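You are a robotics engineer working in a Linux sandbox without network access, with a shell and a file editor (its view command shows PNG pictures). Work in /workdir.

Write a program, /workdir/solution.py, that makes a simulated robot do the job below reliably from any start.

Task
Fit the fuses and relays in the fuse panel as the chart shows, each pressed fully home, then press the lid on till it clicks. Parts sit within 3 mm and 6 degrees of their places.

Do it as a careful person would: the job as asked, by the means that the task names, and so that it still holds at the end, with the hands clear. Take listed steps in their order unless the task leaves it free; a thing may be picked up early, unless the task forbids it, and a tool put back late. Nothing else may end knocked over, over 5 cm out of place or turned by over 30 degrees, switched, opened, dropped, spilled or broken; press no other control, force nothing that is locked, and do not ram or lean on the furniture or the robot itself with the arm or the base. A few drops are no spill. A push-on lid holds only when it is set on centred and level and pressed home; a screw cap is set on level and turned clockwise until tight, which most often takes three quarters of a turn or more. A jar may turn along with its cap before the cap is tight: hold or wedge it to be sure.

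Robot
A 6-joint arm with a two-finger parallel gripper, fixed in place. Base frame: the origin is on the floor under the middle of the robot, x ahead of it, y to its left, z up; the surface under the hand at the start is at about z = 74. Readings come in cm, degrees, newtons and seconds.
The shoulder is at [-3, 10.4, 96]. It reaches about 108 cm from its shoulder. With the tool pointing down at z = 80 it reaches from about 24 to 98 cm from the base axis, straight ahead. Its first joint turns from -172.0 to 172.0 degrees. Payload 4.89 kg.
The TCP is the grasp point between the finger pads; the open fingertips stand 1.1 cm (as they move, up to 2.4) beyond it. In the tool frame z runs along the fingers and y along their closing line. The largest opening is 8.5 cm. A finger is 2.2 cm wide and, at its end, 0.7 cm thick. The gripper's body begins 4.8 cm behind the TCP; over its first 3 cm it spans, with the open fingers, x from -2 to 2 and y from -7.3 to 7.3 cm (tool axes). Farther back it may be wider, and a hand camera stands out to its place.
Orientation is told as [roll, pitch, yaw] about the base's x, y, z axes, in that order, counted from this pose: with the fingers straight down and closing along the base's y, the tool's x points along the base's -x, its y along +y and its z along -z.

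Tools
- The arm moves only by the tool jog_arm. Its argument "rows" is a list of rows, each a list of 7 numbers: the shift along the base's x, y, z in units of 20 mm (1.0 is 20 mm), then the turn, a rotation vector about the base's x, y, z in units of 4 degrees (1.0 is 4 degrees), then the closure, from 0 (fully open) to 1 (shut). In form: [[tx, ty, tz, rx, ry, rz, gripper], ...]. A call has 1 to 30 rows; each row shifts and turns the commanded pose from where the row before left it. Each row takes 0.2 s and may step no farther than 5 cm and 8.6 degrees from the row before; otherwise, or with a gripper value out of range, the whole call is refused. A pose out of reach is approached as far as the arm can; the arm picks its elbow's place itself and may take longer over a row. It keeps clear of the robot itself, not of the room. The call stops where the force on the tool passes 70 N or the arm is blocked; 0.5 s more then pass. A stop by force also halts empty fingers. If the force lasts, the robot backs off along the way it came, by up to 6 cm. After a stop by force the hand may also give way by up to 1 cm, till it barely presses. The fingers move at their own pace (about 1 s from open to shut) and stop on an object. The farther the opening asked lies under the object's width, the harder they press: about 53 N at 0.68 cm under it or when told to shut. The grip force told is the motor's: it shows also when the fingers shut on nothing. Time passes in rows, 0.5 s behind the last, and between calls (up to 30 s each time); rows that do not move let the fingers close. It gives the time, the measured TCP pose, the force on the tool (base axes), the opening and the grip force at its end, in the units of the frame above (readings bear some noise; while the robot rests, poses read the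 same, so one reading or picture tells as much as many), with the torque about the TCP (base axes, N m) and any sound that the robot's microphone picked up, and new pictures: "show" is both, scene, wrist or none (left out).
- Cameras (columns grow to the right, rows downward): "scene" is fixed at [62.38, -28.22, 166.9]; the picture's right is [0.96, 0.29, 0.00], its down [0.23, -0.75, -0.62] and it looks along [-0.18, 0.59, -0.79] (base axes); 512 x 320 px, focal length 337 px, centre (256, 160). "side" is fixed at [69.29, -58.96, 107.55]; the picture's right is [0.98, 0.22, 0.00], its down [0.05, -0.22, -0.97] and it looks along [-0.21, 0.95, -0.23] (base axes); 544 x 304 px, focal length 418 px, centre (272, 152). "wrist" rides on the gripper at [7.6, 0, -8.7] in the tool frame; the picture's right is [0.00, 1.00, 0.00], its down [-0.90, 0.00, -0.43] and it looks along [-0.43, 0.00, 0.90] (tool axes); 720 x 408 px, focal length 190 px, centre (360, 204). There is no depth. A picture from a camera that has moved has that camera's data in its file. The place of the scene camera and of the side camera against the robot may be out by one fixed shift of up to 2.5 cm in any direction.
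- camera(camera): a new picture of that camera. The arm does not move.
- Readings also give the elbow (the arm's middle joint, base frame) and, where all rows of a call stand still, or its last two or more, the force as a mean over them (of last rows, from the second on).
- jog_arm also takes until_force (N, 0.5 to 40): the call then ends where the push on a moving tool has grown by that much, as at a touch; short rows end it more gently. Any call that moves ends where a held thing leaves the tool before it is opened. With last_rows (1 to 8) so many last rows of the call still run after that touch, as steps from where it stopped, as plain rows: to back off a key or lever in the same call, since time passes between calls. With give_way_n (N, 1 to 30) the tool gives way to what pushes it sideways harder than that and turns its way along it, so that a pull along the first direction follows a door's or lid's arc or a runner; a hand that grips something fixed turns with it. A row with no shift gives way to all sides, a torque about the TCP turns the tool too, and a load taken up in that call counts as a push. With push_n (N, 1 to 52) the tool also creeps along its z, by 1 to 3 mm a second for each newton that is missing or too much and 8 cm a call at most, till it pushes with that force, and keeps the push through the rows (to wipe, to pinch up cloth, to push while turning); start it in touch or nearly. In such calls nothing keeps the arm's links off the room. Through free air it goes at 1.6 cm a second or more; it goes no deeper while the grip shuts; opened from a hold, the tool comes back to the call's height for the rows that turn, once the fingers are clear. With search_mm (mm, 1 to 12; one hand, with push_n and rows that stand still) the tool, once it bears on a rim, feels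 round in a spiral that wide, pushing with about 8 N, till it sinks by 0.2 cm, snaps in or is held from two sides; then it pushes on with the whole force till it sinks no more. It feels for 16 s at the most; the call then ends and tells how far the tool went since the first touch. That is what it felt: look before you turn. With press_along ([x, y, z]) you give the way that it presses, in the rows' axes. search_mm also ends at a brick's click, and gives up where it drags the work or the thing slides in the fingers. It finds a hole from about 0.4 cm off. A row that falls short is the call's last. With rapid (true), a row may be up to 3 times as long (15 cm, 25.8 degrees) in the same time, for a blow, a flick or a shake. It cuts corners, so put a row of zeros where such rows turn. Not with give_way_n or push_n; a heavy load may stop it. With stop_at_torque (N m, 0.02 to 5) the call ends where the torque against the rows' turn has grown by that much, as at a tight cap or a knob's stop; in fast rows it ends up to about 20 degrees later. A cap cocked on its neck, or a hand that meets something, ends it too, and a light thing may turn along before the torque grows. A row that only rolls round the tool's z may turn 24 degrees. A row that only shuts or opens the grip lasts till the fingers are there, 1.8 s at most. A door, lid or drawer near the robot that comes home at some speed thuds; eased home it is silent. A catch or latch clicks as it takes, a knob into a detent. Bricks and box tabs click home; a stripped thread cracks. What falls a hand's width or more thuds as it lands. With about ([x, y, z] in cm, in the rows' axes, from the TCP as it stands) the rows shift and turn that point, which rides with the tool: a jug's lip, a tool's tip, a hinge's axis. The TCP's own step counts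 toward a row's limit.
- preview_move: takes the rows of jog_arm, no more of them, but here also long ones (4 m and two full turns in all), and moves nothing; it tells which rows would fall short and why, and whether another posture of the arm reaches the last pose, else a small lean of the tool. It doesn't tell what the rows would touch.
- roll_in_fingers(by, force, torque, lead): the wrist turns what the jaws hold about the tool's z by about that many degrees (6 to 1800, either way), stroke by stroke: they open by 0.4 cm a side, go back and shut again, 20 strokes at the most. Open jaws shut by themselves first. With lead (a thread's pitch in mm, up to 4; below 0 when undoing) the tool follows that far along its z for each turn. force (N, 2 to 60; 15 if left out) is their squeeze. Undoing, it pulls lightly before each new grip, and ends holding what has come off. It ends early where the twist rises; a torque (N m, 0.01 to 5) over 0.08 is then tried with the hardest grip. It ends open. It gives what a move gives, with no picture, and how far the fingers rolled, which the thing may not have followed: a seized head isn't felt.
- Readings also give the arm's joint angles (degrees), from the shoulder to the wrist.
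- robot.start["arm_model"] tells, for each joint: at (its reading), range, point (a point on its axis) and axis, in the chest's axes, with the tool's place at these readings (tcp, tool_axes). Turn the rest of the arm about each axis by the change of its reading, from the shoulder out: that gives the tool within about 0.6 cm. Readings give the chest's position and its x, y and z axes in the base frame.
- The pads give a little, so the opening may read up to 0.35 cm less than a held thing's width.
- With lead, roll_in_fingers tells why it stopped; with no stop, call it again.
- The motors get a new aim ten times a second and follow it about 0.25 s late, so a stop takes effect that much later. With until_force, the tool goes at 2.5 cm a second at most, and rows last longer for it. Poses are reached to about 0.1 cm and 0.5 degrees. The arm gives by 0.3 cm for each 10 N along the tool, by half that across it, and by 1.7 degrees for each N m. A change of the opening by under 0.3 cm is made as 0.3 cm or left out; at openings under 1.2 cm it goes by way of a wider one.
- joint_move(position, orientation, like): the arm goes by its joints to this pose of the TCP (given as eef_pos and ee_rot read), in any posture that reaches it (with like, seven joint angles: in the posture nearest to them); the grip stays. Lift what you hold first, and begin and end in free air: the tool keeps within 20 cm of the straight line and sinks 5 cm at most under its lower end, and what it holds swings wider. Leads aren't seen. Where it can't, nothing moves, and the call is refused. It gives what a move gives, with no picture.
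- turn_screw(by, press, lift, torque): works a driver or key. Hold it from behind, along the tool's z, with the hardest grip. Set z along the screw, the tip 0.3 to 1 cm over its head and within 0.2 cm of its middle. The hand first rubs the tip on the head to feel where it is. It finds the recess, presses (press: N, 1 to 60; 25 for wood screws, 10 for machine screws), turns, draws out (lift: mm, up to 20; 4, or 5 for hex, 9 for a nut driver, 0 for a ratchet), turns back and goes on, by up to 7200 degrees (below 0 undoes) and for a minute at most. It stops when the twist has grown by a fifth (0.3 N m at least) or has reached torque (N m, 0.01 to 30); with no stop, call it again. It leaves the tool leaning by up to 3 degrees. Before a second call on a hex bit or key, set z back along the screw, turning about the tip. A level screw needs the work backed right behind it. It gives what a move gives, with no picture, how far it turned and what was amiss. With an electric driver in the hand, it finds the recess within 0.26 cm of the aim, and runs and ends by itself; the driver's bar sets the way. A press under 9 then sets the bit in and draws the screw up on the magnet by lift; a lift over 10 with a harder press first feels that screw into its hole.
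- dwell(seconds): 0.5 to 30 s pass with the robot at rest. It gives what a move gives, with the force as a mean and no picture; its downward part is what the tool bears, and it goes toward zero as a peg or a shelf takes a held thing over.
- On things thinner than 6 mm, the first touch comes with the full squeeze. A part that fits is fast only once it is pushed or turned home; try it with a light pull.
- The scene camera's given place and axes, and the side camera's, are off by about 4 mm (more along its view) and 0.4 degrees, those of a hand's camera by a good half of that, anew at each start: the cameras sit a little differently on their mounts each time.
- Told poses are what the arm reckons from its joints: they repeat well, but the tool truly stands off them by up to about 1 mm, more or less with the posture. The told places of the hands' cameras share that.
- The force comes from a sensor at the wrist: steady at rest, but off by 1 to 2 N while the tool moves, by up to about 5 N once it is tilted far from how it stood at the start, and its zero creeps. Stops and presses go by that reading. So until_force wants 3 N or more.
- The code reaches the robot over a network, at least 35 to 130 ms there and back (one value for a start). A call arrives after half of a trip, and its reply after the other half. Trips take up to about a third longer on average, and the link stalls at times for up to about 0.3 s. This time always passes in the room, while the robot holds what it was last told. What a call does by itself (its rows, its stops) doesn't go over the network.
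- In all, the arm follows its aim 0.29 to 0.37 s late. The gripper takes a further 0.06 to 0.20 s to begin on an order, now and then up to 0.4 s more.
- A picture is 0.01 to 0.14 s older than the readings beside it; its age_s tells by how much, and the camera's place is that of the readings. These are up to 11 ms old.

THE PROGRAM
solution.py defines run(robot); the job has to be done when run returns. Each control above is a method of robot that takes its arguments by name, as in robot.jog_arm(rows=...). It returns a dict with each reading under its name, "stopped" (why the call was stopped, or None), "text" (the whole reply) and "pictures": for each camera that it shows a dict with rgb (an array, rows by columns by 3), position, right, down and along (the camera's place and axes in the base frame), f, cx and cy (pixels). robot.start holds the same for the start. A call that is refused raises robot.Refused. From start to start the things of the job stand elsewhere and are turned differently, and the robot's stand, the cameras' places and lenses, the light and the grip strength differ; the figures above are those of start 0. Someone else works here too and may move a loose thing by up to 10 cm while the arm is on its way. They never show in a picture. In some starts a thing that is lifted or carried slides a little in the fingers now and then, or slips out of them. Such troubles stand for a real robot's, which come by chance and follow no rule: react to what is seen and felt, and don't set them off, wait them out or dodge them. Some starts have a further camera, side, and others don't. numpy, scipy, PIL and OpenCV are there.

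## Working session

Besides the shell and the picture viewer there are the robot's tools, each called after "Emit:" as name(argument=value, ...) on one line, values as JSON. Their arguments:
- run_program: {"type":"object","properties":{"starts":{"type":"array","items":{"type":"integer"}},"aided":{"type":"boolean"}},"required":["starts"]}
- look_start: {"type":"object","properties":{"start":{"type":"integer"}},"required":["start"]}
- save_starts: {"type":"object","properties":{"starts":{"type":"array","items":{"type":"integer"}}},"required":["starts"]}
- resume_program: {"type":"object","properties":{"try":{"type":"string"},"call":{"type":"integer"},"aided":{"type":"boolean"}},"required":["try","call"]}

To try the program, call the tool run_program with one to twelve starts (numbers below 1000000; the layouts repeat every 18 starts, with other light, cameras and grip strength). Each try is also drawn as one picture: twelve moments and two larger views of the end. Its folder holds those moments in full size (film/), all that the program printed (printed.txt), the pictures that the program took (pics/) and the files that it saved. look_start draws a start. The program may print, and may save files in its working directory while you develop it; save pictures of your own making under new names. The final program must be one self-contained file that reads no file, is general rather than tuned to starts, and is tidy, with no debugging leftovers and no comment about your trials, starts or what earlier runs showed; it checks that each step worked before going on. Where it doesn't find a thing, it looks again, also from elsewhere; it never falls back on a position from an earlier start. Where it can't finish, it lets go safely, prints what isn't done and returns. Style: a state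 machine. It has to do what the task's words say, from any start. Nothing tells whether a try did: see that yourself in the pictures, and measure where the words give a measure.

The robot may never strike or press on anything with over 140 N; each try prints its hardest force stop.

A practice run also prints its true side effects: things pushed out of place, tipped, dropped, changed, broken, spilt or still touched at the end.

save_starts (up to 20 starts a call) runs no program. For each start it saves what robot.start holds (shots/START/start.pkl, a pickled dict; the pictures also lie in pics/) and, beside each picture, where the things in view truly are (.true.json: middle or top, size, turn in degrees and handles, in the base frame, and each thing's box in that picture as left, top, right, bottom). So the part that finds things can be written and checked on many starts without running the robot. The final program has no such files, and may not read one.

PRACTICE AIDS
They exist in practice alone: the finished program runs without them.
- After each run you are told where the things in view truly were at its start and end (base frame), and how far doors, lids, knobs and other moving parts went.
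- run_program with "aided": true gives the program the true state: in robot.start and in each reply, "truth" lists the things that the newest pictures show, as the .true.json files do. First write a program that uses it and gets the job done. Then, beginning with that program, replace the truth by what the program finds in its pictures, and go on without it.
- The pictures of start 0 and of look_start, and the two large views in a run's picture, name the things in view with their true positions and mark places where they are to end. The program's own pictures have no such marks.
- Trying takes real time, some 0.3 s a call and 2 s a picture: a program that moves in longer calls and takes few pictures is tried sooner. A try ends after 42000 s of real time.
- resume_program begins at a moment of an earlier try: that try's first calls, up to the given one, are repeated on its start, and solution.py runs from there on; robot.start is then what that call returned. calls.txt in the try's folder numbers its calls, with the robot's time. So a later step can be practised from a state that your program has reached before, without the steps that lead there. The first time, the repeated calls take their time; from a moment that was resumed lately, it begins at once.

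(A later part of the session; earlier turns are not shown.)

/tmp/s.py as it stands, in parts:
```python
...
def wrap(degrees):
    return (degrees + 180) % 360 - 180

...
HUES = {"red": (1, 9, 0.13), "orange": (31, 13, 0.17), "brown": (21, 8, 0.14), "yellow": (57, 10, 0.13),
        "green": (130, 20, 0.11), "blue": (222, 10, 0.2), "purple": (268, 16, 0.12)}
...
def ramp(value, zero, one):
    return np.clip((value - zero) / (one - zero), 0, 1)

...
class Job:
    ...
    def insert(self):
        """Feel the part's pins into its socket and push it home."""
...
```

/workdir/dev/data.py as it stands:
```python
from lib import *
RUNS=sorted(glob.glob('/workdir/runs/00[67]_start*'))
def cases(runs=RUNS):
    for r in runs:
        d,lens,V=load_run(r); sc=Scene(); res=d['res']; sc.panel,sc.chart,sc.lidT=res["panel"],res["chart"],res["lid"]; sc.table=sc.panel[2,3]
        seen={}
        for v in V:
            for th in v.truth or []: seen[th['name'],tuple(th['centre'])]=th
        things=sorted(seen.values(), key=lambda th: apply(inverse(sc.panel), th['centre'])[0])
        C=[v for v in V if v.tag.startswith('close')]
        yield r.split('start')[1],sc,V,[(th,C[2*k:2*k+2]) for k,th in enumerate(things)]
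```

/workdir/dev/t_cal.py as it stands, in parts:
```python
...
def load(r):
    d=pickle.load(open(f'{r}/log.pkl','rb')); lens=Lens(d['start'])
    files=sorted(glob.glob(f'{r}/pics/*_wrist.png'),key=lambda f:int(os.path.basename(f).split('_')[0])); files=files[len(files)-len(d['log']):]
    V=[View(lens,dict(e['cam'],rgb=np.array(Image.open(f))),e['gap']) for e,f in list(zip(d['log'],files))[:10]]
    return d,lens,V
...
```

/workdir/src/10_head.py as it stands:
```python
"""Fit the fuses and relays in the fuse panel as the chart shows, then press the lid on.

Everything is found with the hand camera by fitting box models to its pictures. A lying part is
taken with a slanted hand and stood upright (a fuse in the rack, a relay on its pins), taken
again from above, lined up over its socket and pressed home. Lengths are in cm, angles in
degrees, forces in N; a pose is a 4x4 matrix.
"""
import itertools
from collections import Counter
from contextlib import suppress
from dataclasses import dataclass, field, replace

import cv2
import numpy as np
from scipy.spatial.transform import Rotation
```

```bash
cd /workdir/dev && cat > /tmp/t.py <<'E'
import sys; sys.path.insert(0,'/workdir/dev')
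from lib import *
D=pickle.load(open('col.pkl','rb'))
def hsv(a): return cv2.cvtColor(np.float32(a/255)[None],cv2.COLOR_RGB2HSV)[0]
names=sorted({p[0] for o in D for p in o['parts']})
def bal(a,g,mode):
    if mode==0: return a
    if mode==1: return a*g
    share=ramp(a.max(1,keepdims=True),255,225) if mode==2 else ramp(a.min(1,keepdims=True),250,200)
    return a*(1+(g-1)*share)
for n in names:
  for mode in (0,1,3):
    H=[];per=[]
    for o in D:
        a=np.array([p[1] for p in o['parts'] if p[0]==n]).clip(0,255)
        if not len(a): continue
        deck=np.median([x for x in o['deck'] if x is not None],0); g=deck.mean()/deck
        h=hsv(bal(a,g,mode)); H.append(h)
        c=HUES.get(n.split()[0],(0,))[0]
        per.append(np.median(wrap(h[:,0]-c)+c))
    H=np.vstack(H); hue=wrap(H[:,0]-c)+c
    print(f'{n:13s}',mode,len(H),'hue',np.percentile(hue,(1,5,50,95,99)).round(),'runs',round(min(per)),round(max(per)),'sat',np.percentile(H[:,1],(1,5,50,95,99)),'chroma',np.percentile(H[:,1]*H[:,2],(1,5,50,95,99)))
E
OMP_NUM_THREADS=1 python3 /tmp/t.py | sed 's/  */ /g'
```

```text
black relay 0 171 hue [-175. -155. 42. 142. 175.] runs -161 171 sat [0.01 0.02 0.09 0.19 0.21] chroma [0. 0.01 0.03 0.08 0.1 ]
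black relay 1 171 hue [-172. -164. -114. 147. 173.] runs -163 65 sat [0. 0. 0.02 0.04 0.09] chroma [0. 0. 0.01 0.02 0.02]
black relay 3 171 hue [-172. -164. -114. 153. 174.] runs -163 65 sat [0. 0. 0.02 0.04 0.07] chroma [0. 0. 0.01 0.02 0.02]
blue fuse 0 317 hue [213. 216. 220. 224. 226.] runs 215 225 sat [0.23 0.3 0.59 0.76 0.78] chroma [0.22 0.26 0.47 0.66 0.69]
blue fuse 1 317 hue [217. 219. 222. 224. 225.] runs 219 224 sat [0.29 0.4 0.63 0.76 0.79] chroma [0.3 0.37 0.54 0.69 0.73]
blue fuse 3 317 hue [217. 219. 222. 224. 225.] runs 219 224 sat [0.29 0.4 0.63 0.76 0.79] chroma [0.3 0.37 0.54 0.69 0.73]
brown relay 0 134 hue [17. 19. 22. 27. 28.] runs 18 30 sat [0.36 0.38 0.51 0.62 0.64] chroma [0.26 0.28 0.36 0.48 0.49]
brown relay 1 134 hue [17. 17. 20. 24. 25.] runs 17 25 sat [0.35 0.37 0.46 0.57 0.61] chroma [0.24 0.26 0.32 0.4 0.41]
brown relay 3 134 hue [17. 17. 20. 24. 25.] runs 17 25 sat [0.35 0.37 0.46 0.57 0.61] chroma [0.24 0.26 0.32 0.4 0.41]
green fuse 0 580 hue [102. 109. 125. 134. 140.] runs 108 140 sat [0.27 0.31 0.5 0.65 0.68] chroma [0.22 0.26 0.35 0.49 0.53]
green fuse 1 580 hue [127. 128. 131. 135. 137.] runs 129 135 sat [0.25 0.3 0.51 0.65 0.68] chroma [0.21 0.25 0.35 0.48 0.53]
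green fuse 3 580 hue [127. 128. 131. 135. 137.] runs 129 135 sat [0.25 0.3 0.51 0.65 0.68] chroma [0.21 0.25 0.35 0.48 0.53]
orange fuse 0 425 hue [19. 22. 28. 38. 43.] runs 22 41 sat [0.32 0.44 0.68 0.8 0.82] chroma [0.28 0.42 0.64 0.78 0.81]
orange fuse 1 425 hue [19. 21. 28. 37. 42.] runs 21 37 sat [0.25 0.38 0.64 0.78 0.82] chroma [0.22 0.36 0.59 0.74 0.8 ]
orange fuse 3 425 hue [19. 21. 28. 37. 42.] runs 21 37 sat [0.25 0.38 0.64 0.78 0.82] chroma [0.22 0.36 0.59 0.74 0.8 ]
purple relay 0 115 hue [260. 263. 274. 287. 292.] runs 259 289 sat [0.27 0.31 0.42 0.5 0.54] chroma [0.23 0.25 0.32 0.39 0.41]
purple relay 1 115 hue [264. 264. 267. 270. 273.] runs 264 273 sat [0.32 0.36 0.46 0.54 0.54] chroma [0.26 0.3 0.37 0.46 0.49]
purple relay 3 115 hue [264. 264. 267. 270. 273.] runs 264 273 sat [0.32 0.36 0.46 0.54 0.54] chroma [0.26 0.3 0.37 0.46 0.49]
red fuse 0 340 hue [-2. 0. 3. 9. 12.] runs -3 12 sat [0.35 0.42 0.64 0.8 0.84] chroma [0.32 0.36 0.53 0.7 0.75]
red fuse 1 340 hue [-3. -1. 1. 2. 3.] runs -1 2 sat [0.31 0.36 0.59 0.77 0.81] chroma [0.26 0.31 0.48 0.65 0.7 ]
red fuse 3 340 hue [-2. -1. 1. 2. 4.] runs -1 2 sat [0.31 0.36 0.59 0.77 0.81] chroma [0.26 0.31 0.48 0.65 0.7 ]
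white relay 0 140 hue [-173. -165. 39. 137. 178.] runs -165 142 sat [0. 0. 0.02 0.08 0.1 ] chroma [0. 0. 0.02 0.08 0.1 ]
white relay 1 140 hue [-157. -151. -133. 14. 100.] runs -154 85 sat [0.02 0.03 0.08 0.19 0.23] chroma [0.02 0.03 0.09 0.21 0.26]
white relay 3 140 hue [-172. -162. 0. 120. 166.] runs -157 87 sat [0. 0. 0.01 0.05 0.06] chroma [0. 0. 0.01 0.05 0.06]
yellow fuse 0 536 hue [48. 49. 55. 60. 62.] runs 50 60 sat [0.28 0.39 0.6 0.75 0.79] chroma [0.27 0.38 0.59 0.74 0.77]
yellow fuse 1 536 hue [49. 50. 58. 67. 72.] runs 50 66 sat [0.22 0.33 0.57 0.73 0.77] chroma [0.21 0.32 0.54 0.68 0.72]
yellow fuse 3 536 hue [49. 50. 58. 67. 72.] runs 50 66 sat [0.22 0.33 0.57 0.73 0.77] chroma [0.21 0.32 0.54 0.68 0.72]
```

```bash
cd /workdir/dev && sed -i 's/    share=ramp.*/    share=ramp(a,255,{4:190,5:225}[mode])/; s/for mode in (0,1,3)/for mode in (4,5)/' /tmp/t.py && OMP_NUM_THREADS=1 python3 /tmp/t.py | sed 's/  */ /g'; cat t_parts.py
```

```text
black relay 4 171 hue [-172. -164. -114. 153. 174.] runs -163 65 sat [0. 0. 0.02 0.04 0.07] chroma [0. 0. 0.01 0.02 0.02]
black relay 5 171 hue [-172. -164. -114. 153. 174.] runs -163 65 sat [0. 0. 0.02 0.04 0.07] chroma [0. 0. 0.01 0.02 0.02]
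blue fuse 4 317 hue [214. 217. 221. 224. 225.] runs 217 224 sat [0.28 0.38 0.63 0.76 0.79] chroma [0.27 0.34 0.52 0.66 0.69]
blue fuse 5 317 hue [214. 218. 222. 224. 225.] runs 218 224 sat [0.28 0.39 0.63 0.76 0.79] chroma [0.27 0.35 0.53 0.68 0.71]
brown relay 4 134 hue [16. 17. 20. 24. 25.] runs 17 24 sat [0.36 0.39 0.47 0.57 0.61] chroma [0.24 0.26 0.33 0.41 0.44]
brown relay 5 134 hue [17. 17. 20. 24. 25.] runs 17 25 sat [0.36 0.38 0.46 0.57 0.61] chroma [0.24 0.26 0.32 0.4 0.42]
green fuse 4 580 hue [127. 128. 131. 134. 136.] runs 129 135 sat [0.26 0.31 0.51 0.65 0.68] chroma [0.21 0.25 0.35 0.48 0.54]
green fuse 5 580 hue [127. 128. 131. 135. 136.] runs 129 135 sat [0.26 0.31 0.51 0.65 0.68] chroma [0.21 0.25 0.35 0.48 0.53]
orange fuse 4 425 hue [19. 20. 26. 34. 39.] runs 21 36 sat [0.26 0.4 0.65 0.79 0.81] chroma [0.23 0.39 0.62 0.76 0.79]
orange fuse 5 425 hue [19. 21. 26. 34. 38.] runs 21 35 sat [0.26 0.4 0.65 0.78 0.82] chroma [0.23 0.39 0.61 0.77 0.79]
purple relay 4 115 hue [264. 264. 268. 272. 275.] runs 264 273 sat [0.3 0.35 0.45 0.54 0.54] chroma [0.25 0.29 0.36 0.43 0.45]
purple relay 5 115 hue [264. 264. 267. 271. 275.] runs 264 273 sat [0.31 0.36 0.46 0.54 0.54] chroma [0.26 0.3 0.37 0.44 0.48]
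red fuse 4 340 hue [-2. -1. 1. 2. 4.] runs -1 2 sat [0.32 0.39 0.61 0.78 0.81] chroma [0.28 0.34 0.49 0.68 0.72]
red fuse 5 340 hue [-2. -1. 1. 2. 3.] runs -1 2 sat [0.32 0.39 0.6 0.78 0.81] chroma [0.27 0.32 0.48 0.67 0.72]
white relay 4 140 hue [-175. -163. 0. 148. 174.] runs -159 103 sat [0. 0. 0.01 0.05 0.06] chroma [0. 0. 0.01 0.05 0.06]
white relay 5 140 hue [-169. -156. -60. 170. 177.] runs -158 115 sat [0. 0. 0.01 0.07 0.09] chroma [0. 0. 0.01 0.07 0.09]
yellow fuse 4 536 hue [48. 49. 55. 60. 62.] runs 50 60 sat [0.24 0.34 0.58 0.73 0.77] chroma [0.24 0.34 0.56 0.71 0.75]
yellow fuse 5 536 hue [48. 49. 55. 60. 62.] runs 50 60 sat [0.24 0.34 0.58 0.73 0.77] chroma [0.23 0.34 0.56 0.71 0.75]
from data import *
from multiprocessing import Pool
def one(r):
  out=[];ims=[];E=[]
  for name,sc,V,P in cases([r]):
    scr=sc.fixtures()+LID.solid.at(sc.lidT)
    for th,vs2 in P:
      for vs in (vs2[:1],vs2[1:],vs2):
        sh,T0=true_pose(th); col=th['name'].split()[0]
        spot=np.array(th['centre'])+(0.3,-0.3,0); spot[2]=sc.table+0.7*sh.size[1]
        T,s=fit_part(sh,col,vs,spot,sc.table,scr)
        c=apply(T,(0,0,(sh.size[2]-sh.pin_length)/2)); e=c-th['centre']; tilt=angle_between(T[:3,2],Z)
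        dy=wrap(bearing(T[:3,2])-bearing(T0[:3,2]))
        E.append([*e,dy,tilt-th['tilt'],s,len(vs)])
        if abs(e).max()>0.25 or abs(tilt-th["tilt"])>4 or s<0.55:
            out.append(f"{name} {len(vs)} {th['name']} {e} "+'dyaw %.0f tilt %.0f/%d s %.2f'%(dy,tilt,th['tilt'],s))
            ims+=[label(overlay(v,[(sh,T,(255,0,255))],3,c,30),f'{name} {col} {s:.2f}') for v in vs]
  return out,ims,E
E=[];ims=[]
cv2.setNumThreads(1)
import multiprocessing as mp
def work(rs,q): q.put([one(r) for r in rs])
q=mp.Queue(); ps=[mp.Process(target=work,args=(RUNS[k::2],q)) for k in (0,1)]; [p.start() for p in ps]
for o,i,e in q.get()+q.get(): print('\n'.join(o)); ims+=i; E+=e
E=np.array(E); print(len(E),np.median(E,0),np.percentile(abs(E),90,axis=0),E[:,5].min())
if ims: sheet(ims)
```

```bash
cd /workdir && ls && ls src dev && wc -l src/*.py && cat build.sh
```

```text
__pycache__
build.sh
dev
pics
runs
shots
solution.py
src
start0
v
dev:
base.py
col.pkl
data.py
ed.py
ex1.py
ex2.py
ex3.py
ex4.py
g_chart.py
g_col.py
g_panel.py
g_parts.py
g_parts2.py
g_rest.py
geo.py
lib.py
opt.py
panel.pkl
rough.pkl
scenes.pkl
st.py
sum.py
t_cal.py
t_chart.py
t_find.py
t_hand.py
t_lid.py
t_parts.py
t_plan.py
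t_survey.py
tail_log.py
tail_run.py
tr.sh
tri.py
truth.py
up.py
v1.py
v10.py
v11.py
v12.py
v13.py
v14.py
v15.py
v16.py
v17.py
v18.py
v2.py
v3.py
v4.py
v5.py
v6.py
v7.py
v8.py
v9.py

src:
10_head.py
20_geometry.py
30_models.py
40_vision.py
45_finding.py
47_parts.py
50_arm.py
55_scene.py
60_looking.py
65_planning.py
70_job.py
    16 src/10_head.py
   161 src/20_geometry.py
   140 src/30_models.py
   285 src/40_vision.py
   118 src/45_finding.py
   197 src/47_parts.py
   203 src/50_arm.py
    90 src/55_scene.py
    30 src/60_looking.py
   224 src/65_planning.py
   662 src/70_job.py
  2126 total
#!/bin/bash
# ./build.sh [dev tails...]
cd /workdir; (for f in src/*.py "$@"; do cat $f; [ $f != src/10_head.py ] && echo; done) | cat -s > /tmp/s.py
python3 - <<'P'
import re
s=open('/tmp/s.py').read()
s=re.sub(r'\n+(?=(def |class |@dataclass|# -----.*\n# \w))',lambda m:'\n\n\n',s)
s=re.sub(r'(@dataclass[^\n]*)\n+',r'\1\n',s)
out=[];lines=s.split('\n');top=''
for i,l in enumerate(lines):
    if l and not l[0].isspace() and not l.startswith((')',']')):
        if top.startswith(('def ','class ')) and out[-1]=='' and out[-2]!='': out.append('')
        top=l
    out.append(l)
open('/workdir/solution.py','w').write('\n'.join(out).rstrip()+'\n')
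P
python3 -m py_compile solution.py && wc -l solution.py
```

```bash
cd /workdir && cat src/10_head.py src/20_geometry.py src/30_models.py
```

```text
"""Fit the fuses and relays in the fuse panel as the chart shows, then press the lid on.

Everything is found with the hand camera by fitting box models to its pictures. A lying part is
taken with a slanted hand and stood upright (a fuse in the rack, a relay on its pins), taken
again from above, lined up over its socket and pressed home. Lengths are in cm, angles in
degrees, forces in N; a pose is a 4x4 matrix.
"""
import itertools
from collections import Counter
from contextlib import suppress
from dataclasses import dataclass, field, replace

import cv2
import numpy as np
from scipy.spatial.transform import Rotation


# ---------------------------------------------------------------------------------------------
# Geometry
# ---------------------------------------------------------------------------------------------

X, Y, Z = np.eye(3)


def unit(v):
    v = np.asarray(v, float)
    return v / np.maximum(np.linalg.norm(v, axis=-1, keepdims=True), 1e-12)


def cross(a, b):
    return np.array([a[1] * b[2] - a[2] * b[1], a[2] * b[0] - a[0] * b[2], a[0] * b[1] - a[1] * b[0]])


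def pose(axes=None, place=None):
    T = np.eye(4)
    if axes is not None:
        T[:3, :3] = axes
    if place is not None:
        T[:3, 3] = place
    return T


def shift(x=0.0, y=0.0, z=0.0):
    return pose(place=(x, y, z))


def turn(axis, degrees):
    return pose(cv2.Rodrigues(unit(axis) * np.radians(degrees))[0])


def screw(step):
    """The pose for a small step: three shifts, then a rotation vector."""
    return pose(cv2.Rodrigues(np.radians(np.asarray(step[3:], float)))[0], step[:3])


def inverse(T):
    return pose(T[:3, :3].T, -T[:3, :3].T @ T[:3, 3])


def apply(T, points):
    return np.asarray(points, float) @ T[:3, :3].T + T[:3, 3]


def rotation_between(A, B):
    """The rotation vector, in base axes, that turns pose A's axes into B's."""
    return Rotation.from_matrix(B[:3, :3] @ A[:3, :3].T).as_rotvec(degrees=True)


def gap_between(A, B):
    """How far two poses are apart: (distance, angle)."""
    return np.linalg.norm(A[:3, 3] - B[:3, 3]), np.linalg.norm(rotation_between(A, B))


def blend(A, B, share):
    spin = screw(np.r_[0, 0, 0, share * rotation_between(A, B)])
    return pose(spin[:3, :3] @ A[:3, :3], A[:3, 3] + share * (B[:3, 3] - A[:3, 3]))


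def bearing(v):
    return np.degrees(np.arctan2(v[1], v[0]))


def angle_between(a, b):
    return np.degrees(np.arccos(np.clip(unit(a) @ unit(b), -1, 1)))


def align(a, b, about):
    """The least turn about a point that brings direction a onto b."""
    return shift(*about) @ turn(cross(a, b), angle_between(a, b)) @ shift(*-about)


def wrap(degrees):
    return (degrees + 180) % 360 - 180


SIGNS = np.array(list(itertools.product((-1, 1), repeat=3)), float)


class Boxes:
    """A set of oriented boxes, each with a margin that others have to keep from it."""

    def __init__(self, axes=(), middle=(), half=(), margin=0.0):
        self.axes = np.reshape(np.asarray(axes, float), (-1, 3, 3))
        self.middle = np.reshape(np.asarray(middle, float), (-1, 3))
        self.half = np.reshape(np.asarray(half, float), (-1, 3))
        self.margin = np.zeros(len(self.half)) + margin

    @staticmethod
    def of(*spans, margin=0.0):
        """Upright boxes from spans (x0, x1, y0, y1, z0, z1)."""
        spans = np.reshape(np.asarray(spans, float), (-1, 3, 2))
        return Boxes([np.eye(3)] * len(spans), spans.mean(2), np.ptp(spans, axis=2) / 2, margin)

    def __len__(self):
        return len(self.half)

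    def __getitem__(self, which):
        return Boxes(self.axes[which], self.middle[which], self.half[which], self.margin[which])

    def __add__(self, other):
        return Boxes(*(np.concatenate([getattr(self, name), getattr(other, name)])
                       for name in ("axes", "middle", "half", "margin")))

    def at(self, T, margin=0.0):
        return Boxes(T[:3, :3] @ self.axes, apply(T, self.middle), self.half, self.margin + margin)

    def above(self, z):
        """The boxes that reach over this height, the upright ones cut off there."""
        cut = np.where(self.axes[:, 2, 2] > 0.999, np.maximum(z - self.middle[:, 2] + self.half[:, 2], 0), 0)
        step = np.outer(cut / 2, Z)
        return Boxes(self.axes, self.middle + step, self.half - step, self.margin)[self.half[:, 2] > cut / 2]

    def corners(self):
        return self.middle[:, None] + np.einsum("kij,knj->kni", self.axes, SIGNS * self.half[:, None])

    def distance(self, points):
        """The distance from each point to the nearest box."""
        local = np.einsum("nkj,kji->nki", np.reshape(points, (-1, 3))[:, None] - self.middle, self.axes)
        outside = np.linalg.norm(np.maximum(abs(local) - self.half, 0), axis=2)
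        return outside.min(1, initial=np.inf)

    def hide(self, eye, points, reach=1.0):
        """Which of the sight lines from the eye to the points (or reach times as far) hit a box."""
        if not len(self) or not len(points):
            return np.zeros(len(points), bool)
        start = np.einsum("kj,kji->ki", eye - self.middle, self.axes)[:, None]
        ray = (points - eye) @ self.axes
        ray = np.where(abs(ray) < 1e-9, 1e-9, ray)
        half = np.maximum(self.half - 0.04, 0.005)[:, None]
        near, far = (-half - start) / ray, (half - start) / ray
        enter, leave = np.minimum(near, far).max(2), np.maximum(near, far).min(2)
        return ((enter < leave) & (enter < reach) & (leave > 0)).any(0)

    def clearance(self, other, limit=2.0):
        """The least room between these boxes and the others, less their margins (at most limit)."""
        if not len(self) or not len(other):
            return limit
        offset = other.middle[None] - self.middle[:, None]
        margin = self.margin[:, None] + other.margin[None]
        local = np.einsum("abj,bji->abi", offset, other.axes)
        rough = np.linalg.norm(np.maximum(abs(local) - other.half, 0), axis=2)
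        a, b = np.nonzero(rough - np.linalg.norm(self.half, axis=1)[:, None] - margin < limit)
        if not len(a):
            return limit
        mine, theirs = self.axes[a].transpose(0, 2, 1), other.axes[b].transpose(0, 2, 1)
        crossed = np.cross(mine[:, :, None], theirs[:, None]).reshape(-1, 9, 3)
        lines = unit(np.concatenate([mine, theirs, crossed, offset[a, b, None]], 1))
        room = (abs(lines @ offset[a, b, :, None])
                - abs(lines @ self.axes[a]) @ self.half[a, :, None]
                - abs(lines @ other.axes[b]) @ other.half[b, :, None])[..., 0]
        room[np.linalg.norm(lines, axis=2) < 0.5] = -np.inf
        return min(limit, (room.max(1) - margin[a, b]).min())



def lowest(boxes):
    return boxes.corners()[..., 2].min()

# ---------------------------------------------------------------------------------------------
# Models of the things and of the hand
# ---------------------------------------------------------------------------------------------

def block(x, y, half_x, half_y, low, high):
    return x - half_x, x + half_x, y - half_y, y + half_y, low, high


def rim(x, y, half_x, half_y, z):
    """The four edges of a level rectangle."""
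    ring = [(x + i * half_x, y + j * half_y, z) for i, j in ((-1, -1), (1, -1), (1, 1), (-1, 1))]
    return list(zip(ring, ring[1:] + ring[:1]))


def outline(x, y, half_x, half_y, low, high):
    """The twelve edges of a block."""
    bottom, top = rim(x, y, half_x, half_y, low), rim(x, y, half_x, half_y, high)
    return bottom + top + [(a[0], b[0]) for a, b in zip(bottom, top)]


class Shape:
    """A thing's solid boxes, and points along the edges that show in a picture."""

    def __init__(self, solids, edges, spacing):
        self.solid = Boxes.of(*solids)
        self.middle = self.solid.middle[0]
        points, ways = [], []
        for a, b in np.array(edges, float):
            length = np.linalg.norm(b - a) - 0.24
            count = int(np.ceil(length / spacing)) if length > 0.04 else 0
            for k in range(count):
                points.append(a + unit(b - a) * (0.12 + length * (k + 0.5) / count))
                ways.append(unit(b - a))
        self.points, self.ways = np.array(points), np.array(ways)


class PartShape(Shape):
    """A fuse or relay: z runs from the pins to the head, and is 0 where they leave the body."""

    def __init__(self, size, pins, pin_length, folds, dots=()):
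        self.size, self.pin_length = np.array(size), pin_length
        self.alike = [turn(Z, 360 * k / folds) for k in range(folds)]
        bevel = 0.025
        edges = outline(0, 0, size[0] / 2 - bevel, size[1] / 2 - bevel, bevel, size[2] - bevel)
        for x, y, half_x, half_y in pins:
            across = np.array([half_x, 0, 0] if half_x > half_y else [0, half_y, 0])
            root, end = np.array([x, y, 0]), np.array([x, y, -pin_length])
            edges += [(root - across, end - across), (root + across, end + across),
                      (end - across, end + across)]
        for x, y, z in dots:
            edges += 3 * rim(x, y, 0.15, 0.15, z)
        solids = [block(0, 0, size[0] / 2, size[1] / 2, 0, size[2])]
        super().__init__(solids + [block(*pin, -pin_length, 0) for pin in pins], edges, 0.2)
        self.blocks = Boxes.of(*solids, *(block(x, y, max(half_x, 0.15), max(half_y, 0.15), -pin_length, 0)
                                          for x, y, half_x, half_y in pins))

    def mismatch(self, A, B):
        """The angle between two poses of the part, where turns that look alike count as the same."""
        return min(gap_between(A @ way, B)[1] for way in self.alike)


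TEST_DOTS = np.array([(-1.0, 0, 2.16), (1.0, 0, 2.16)])
FUSE = PartShape((2.92, 0.89, 2.16), [(-0.82, 0, 0.4, 0.04), (0.82, 0, 0.4, 0.04)], 1.27, 2, TEST_DOTS)
RELAY = PartShape((2.8, 2.8, 2.6), [(-0.84, 0, 0.04, 0.315), (0.84, 0, 0.04, 0.315),
                                    (0, -0.84, 0.04, 0.315), (0, 0.84, 0.315, 0.04)], 1.15, 4)
COLOURS = {FUSE: ("red", "orange", "yellow", "green", "blue"),
           RELAY: ("black", "brown", "purple", "white")}

# The panel's frame: x to the right and y to the back as seen from its front, z 0 on the table.
SOCKET_TOP, SOCKET_FLOOR, DECK, LID_SEAT, LEDGE = 4.73, 4.35, 2.9, 2.35, 2.05
SOCKETS = ([(FUSE, (i - 2.5) * 3.6, y) for y in (-4.6, -1.0) for i in range(6)]
           + [(RELAY, (i - 1.5) * 5.4, 3.6) for i in range(4)])
SOCKET_HALF = {FUSE: (1.75, 0.8), RELAY: (1.75, 1.75)}
TERMINALS = [block(x, 8.6, 0.7, 1.5, 0.5, 2.0) for x in (-4, 0)]
PANEL = Shape(
    [block(0, 0, 14.5, 7.5, 0, 0.6), block(0, 0, 12.14, 7.16, 0.6, LEDGE),
     block(0, 0, 11.7, 6.72, LEDGE, DECK)]
    + [block(0, y, 10.75, 0.8, DECK, SOCKET_TOP) for y in (-4.6, -1.0)]
    + [block(x, y, 1.75, 1.75, DECK, SOCKET_TOP) for shape, x, y in SOCKETS if shape is RELAY]
    + [block(x, y, 0.75, 0.75, 0.6, 1.4) for x in (-13.2, 13.2) for y in (-6.5, 6.5)] + TERMINALS,
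    [edge for shape, x, y in SOCKETS if shape is RELAY for edge in rim(x, y, 1.75, 1.75, SOCKET_TOP)]
    + rim(0, -4.6, 10.75, 0.8, SOCKET_TOP) + rim(0, -1.0, 10.75, 0.8, SOCKET_TOP)
    + rim(0, 0, 11.7, 6.72, DECK) + rim(0, 0, 12.14, 7.16, LEDGE), 0.35)

RACK_TOP = 1.7
RACK_SLOTS = [(i * 3.8, j * 3.4) for j in (-1.5, -0.5, 0.5, 1.5) for i in (-1, 0, 1)]
FUSE_RACK = Shape(
    [block(0, 0, 5.96, 6.45, 0, RACK_TOP), block(0, 0, 5.98, 8.5, 0, 0.3)]
    + [block(0, y, 0.75, 0.75, 0.3, 1.1) for y in (-7.5, 7.5)],
    [edge for x, y in RACK_SLOTS for edge in rim(x, y, 1.3, 0.125, RACK_TOP)]
    + rim(0, 0, 5.96, 6.45, RACK_TOP), 0.35)
RELAY_RACK = Shape(
    [block(0, 0, 9.78, 2.2, 0, 1.6), block(0, 0, 11.8, 2.22, 0, 0.3)]
    + [block(x, 0, 0.75, 0.75, 0.3, 1.1) for x in (-10.8, 10.8)],
    [edge for i in range(4) for edge in rim((i - 1.5) * 4.8, 0, 1.02, 1.24, 1.6)]
    + rim(0, 0, 9.78, 2.2, 1.6), 0.4)
RACKS_ON_PANEL = {FUSE_RACK: shift(25.0), RELAY_RACK: shift(-28.0, -4.5)}

LID_TOP, RIB_TOP, RIB_SIZE = 5.35, 7.0, (6.3, 1.2)
LID = Shape([block(0, 0, 12.1, 7.1, 0, LID_TOP), block(0, 0, 3.15, 0.5, LID_TOP, RIB_TOP)],
            outline(0, 0, 12.08, 7.09, 0, LID_TOP) + outline(0, 0, 3.13, 0.48, LID_TOP, RIB_TOP), 0.5)

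# The chart's frame: x to the right and y up its face from the middle of its lower edge.
CHART_FACE = shift(z=0.42) @ turn(X, 60)
CHART_CELLS = ([((i - 2.5) * 6.04, y, 2.63, 1.7) for y in (8.57, 14.12) for i in range(6)]
               + [((i - 1.5) * 8.98, 21.19, 3.53, 3.22) for i in range(4)])
CHART = Shape([block(0, 15, 21, 15, -0.5, 0)],
              rim(0, 15.03, 21.03, 15.03, 0) + [e for cell in CHART_CELLS for e in rim(*cell, 0)], 1.0)
CHART_LEG = Boxes.of(block(0, 10.5, 21, 9, 0, 2), block(0, 14, 21, 5.5, 0, 14))

NAMES = {FUSE: "fuse", RELAY: "relay", LID: "lid"}
FULL_GAP = 8.5


def tip_length(gap):
    """How far the fingertips stand beyond the TCP: the linkage swings them forward as they shut."""
    return np.sqrt(5.749 ** 2 - (gap / 2 - 0.57) ** 2) - 3.36


def finger_boxes(gap):
    tip, side = tip_length(gap), gap / 2
    elbow = 5.9 + 1.45 * np.sqrt(gap / FULL_GAP)
    parts = [((-1.1, 1.1, side, side + 0.75, tip - 3.75, tip), 0.0),
             ((-0.7, 0.7, side + 0.75, side + 1.45, tip - 3.9, tip - 0.6), 0.0),
             ((-1.45, 1.45, side + 0.1, side + 3.3, tip - 5.6, tip - 3.75), 0.2),
             ((-2.0, 2.0, side + 0.1, elbow, -9.6, tip - 5.6), 0.4)]
    boxes = Boxes.of(*(span for span, _ in parts), margin=[margin for _, margin in parts])
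    return boxes + boxes.at(turn(Z, 180))


PALM = Boxes.of((-2.0, 2.0, -4.2, 4.2, -10, -4.8), (-3.75, 3.75, -3.75, 3.75, -20, -9.8),
                (-5.7, -3.3, -1.7, 1.7, -12.4, -8.2), margin=0.5)
CAMERA_HOUSING = Boxes.of((-1.3, 1.3, -1.5, 1.5, -2.6, 0.1), (-5.0, -1.3, -0.6, 0.6, -2.4, -1.2),
                          margin=0.6).at(shift(7.6, 0, -8.7) @ turn(Y, -25.4))


def hand_boxes(gap):
    return finger_boxes(gap) + PALM + CAMERA_HOUSING
```

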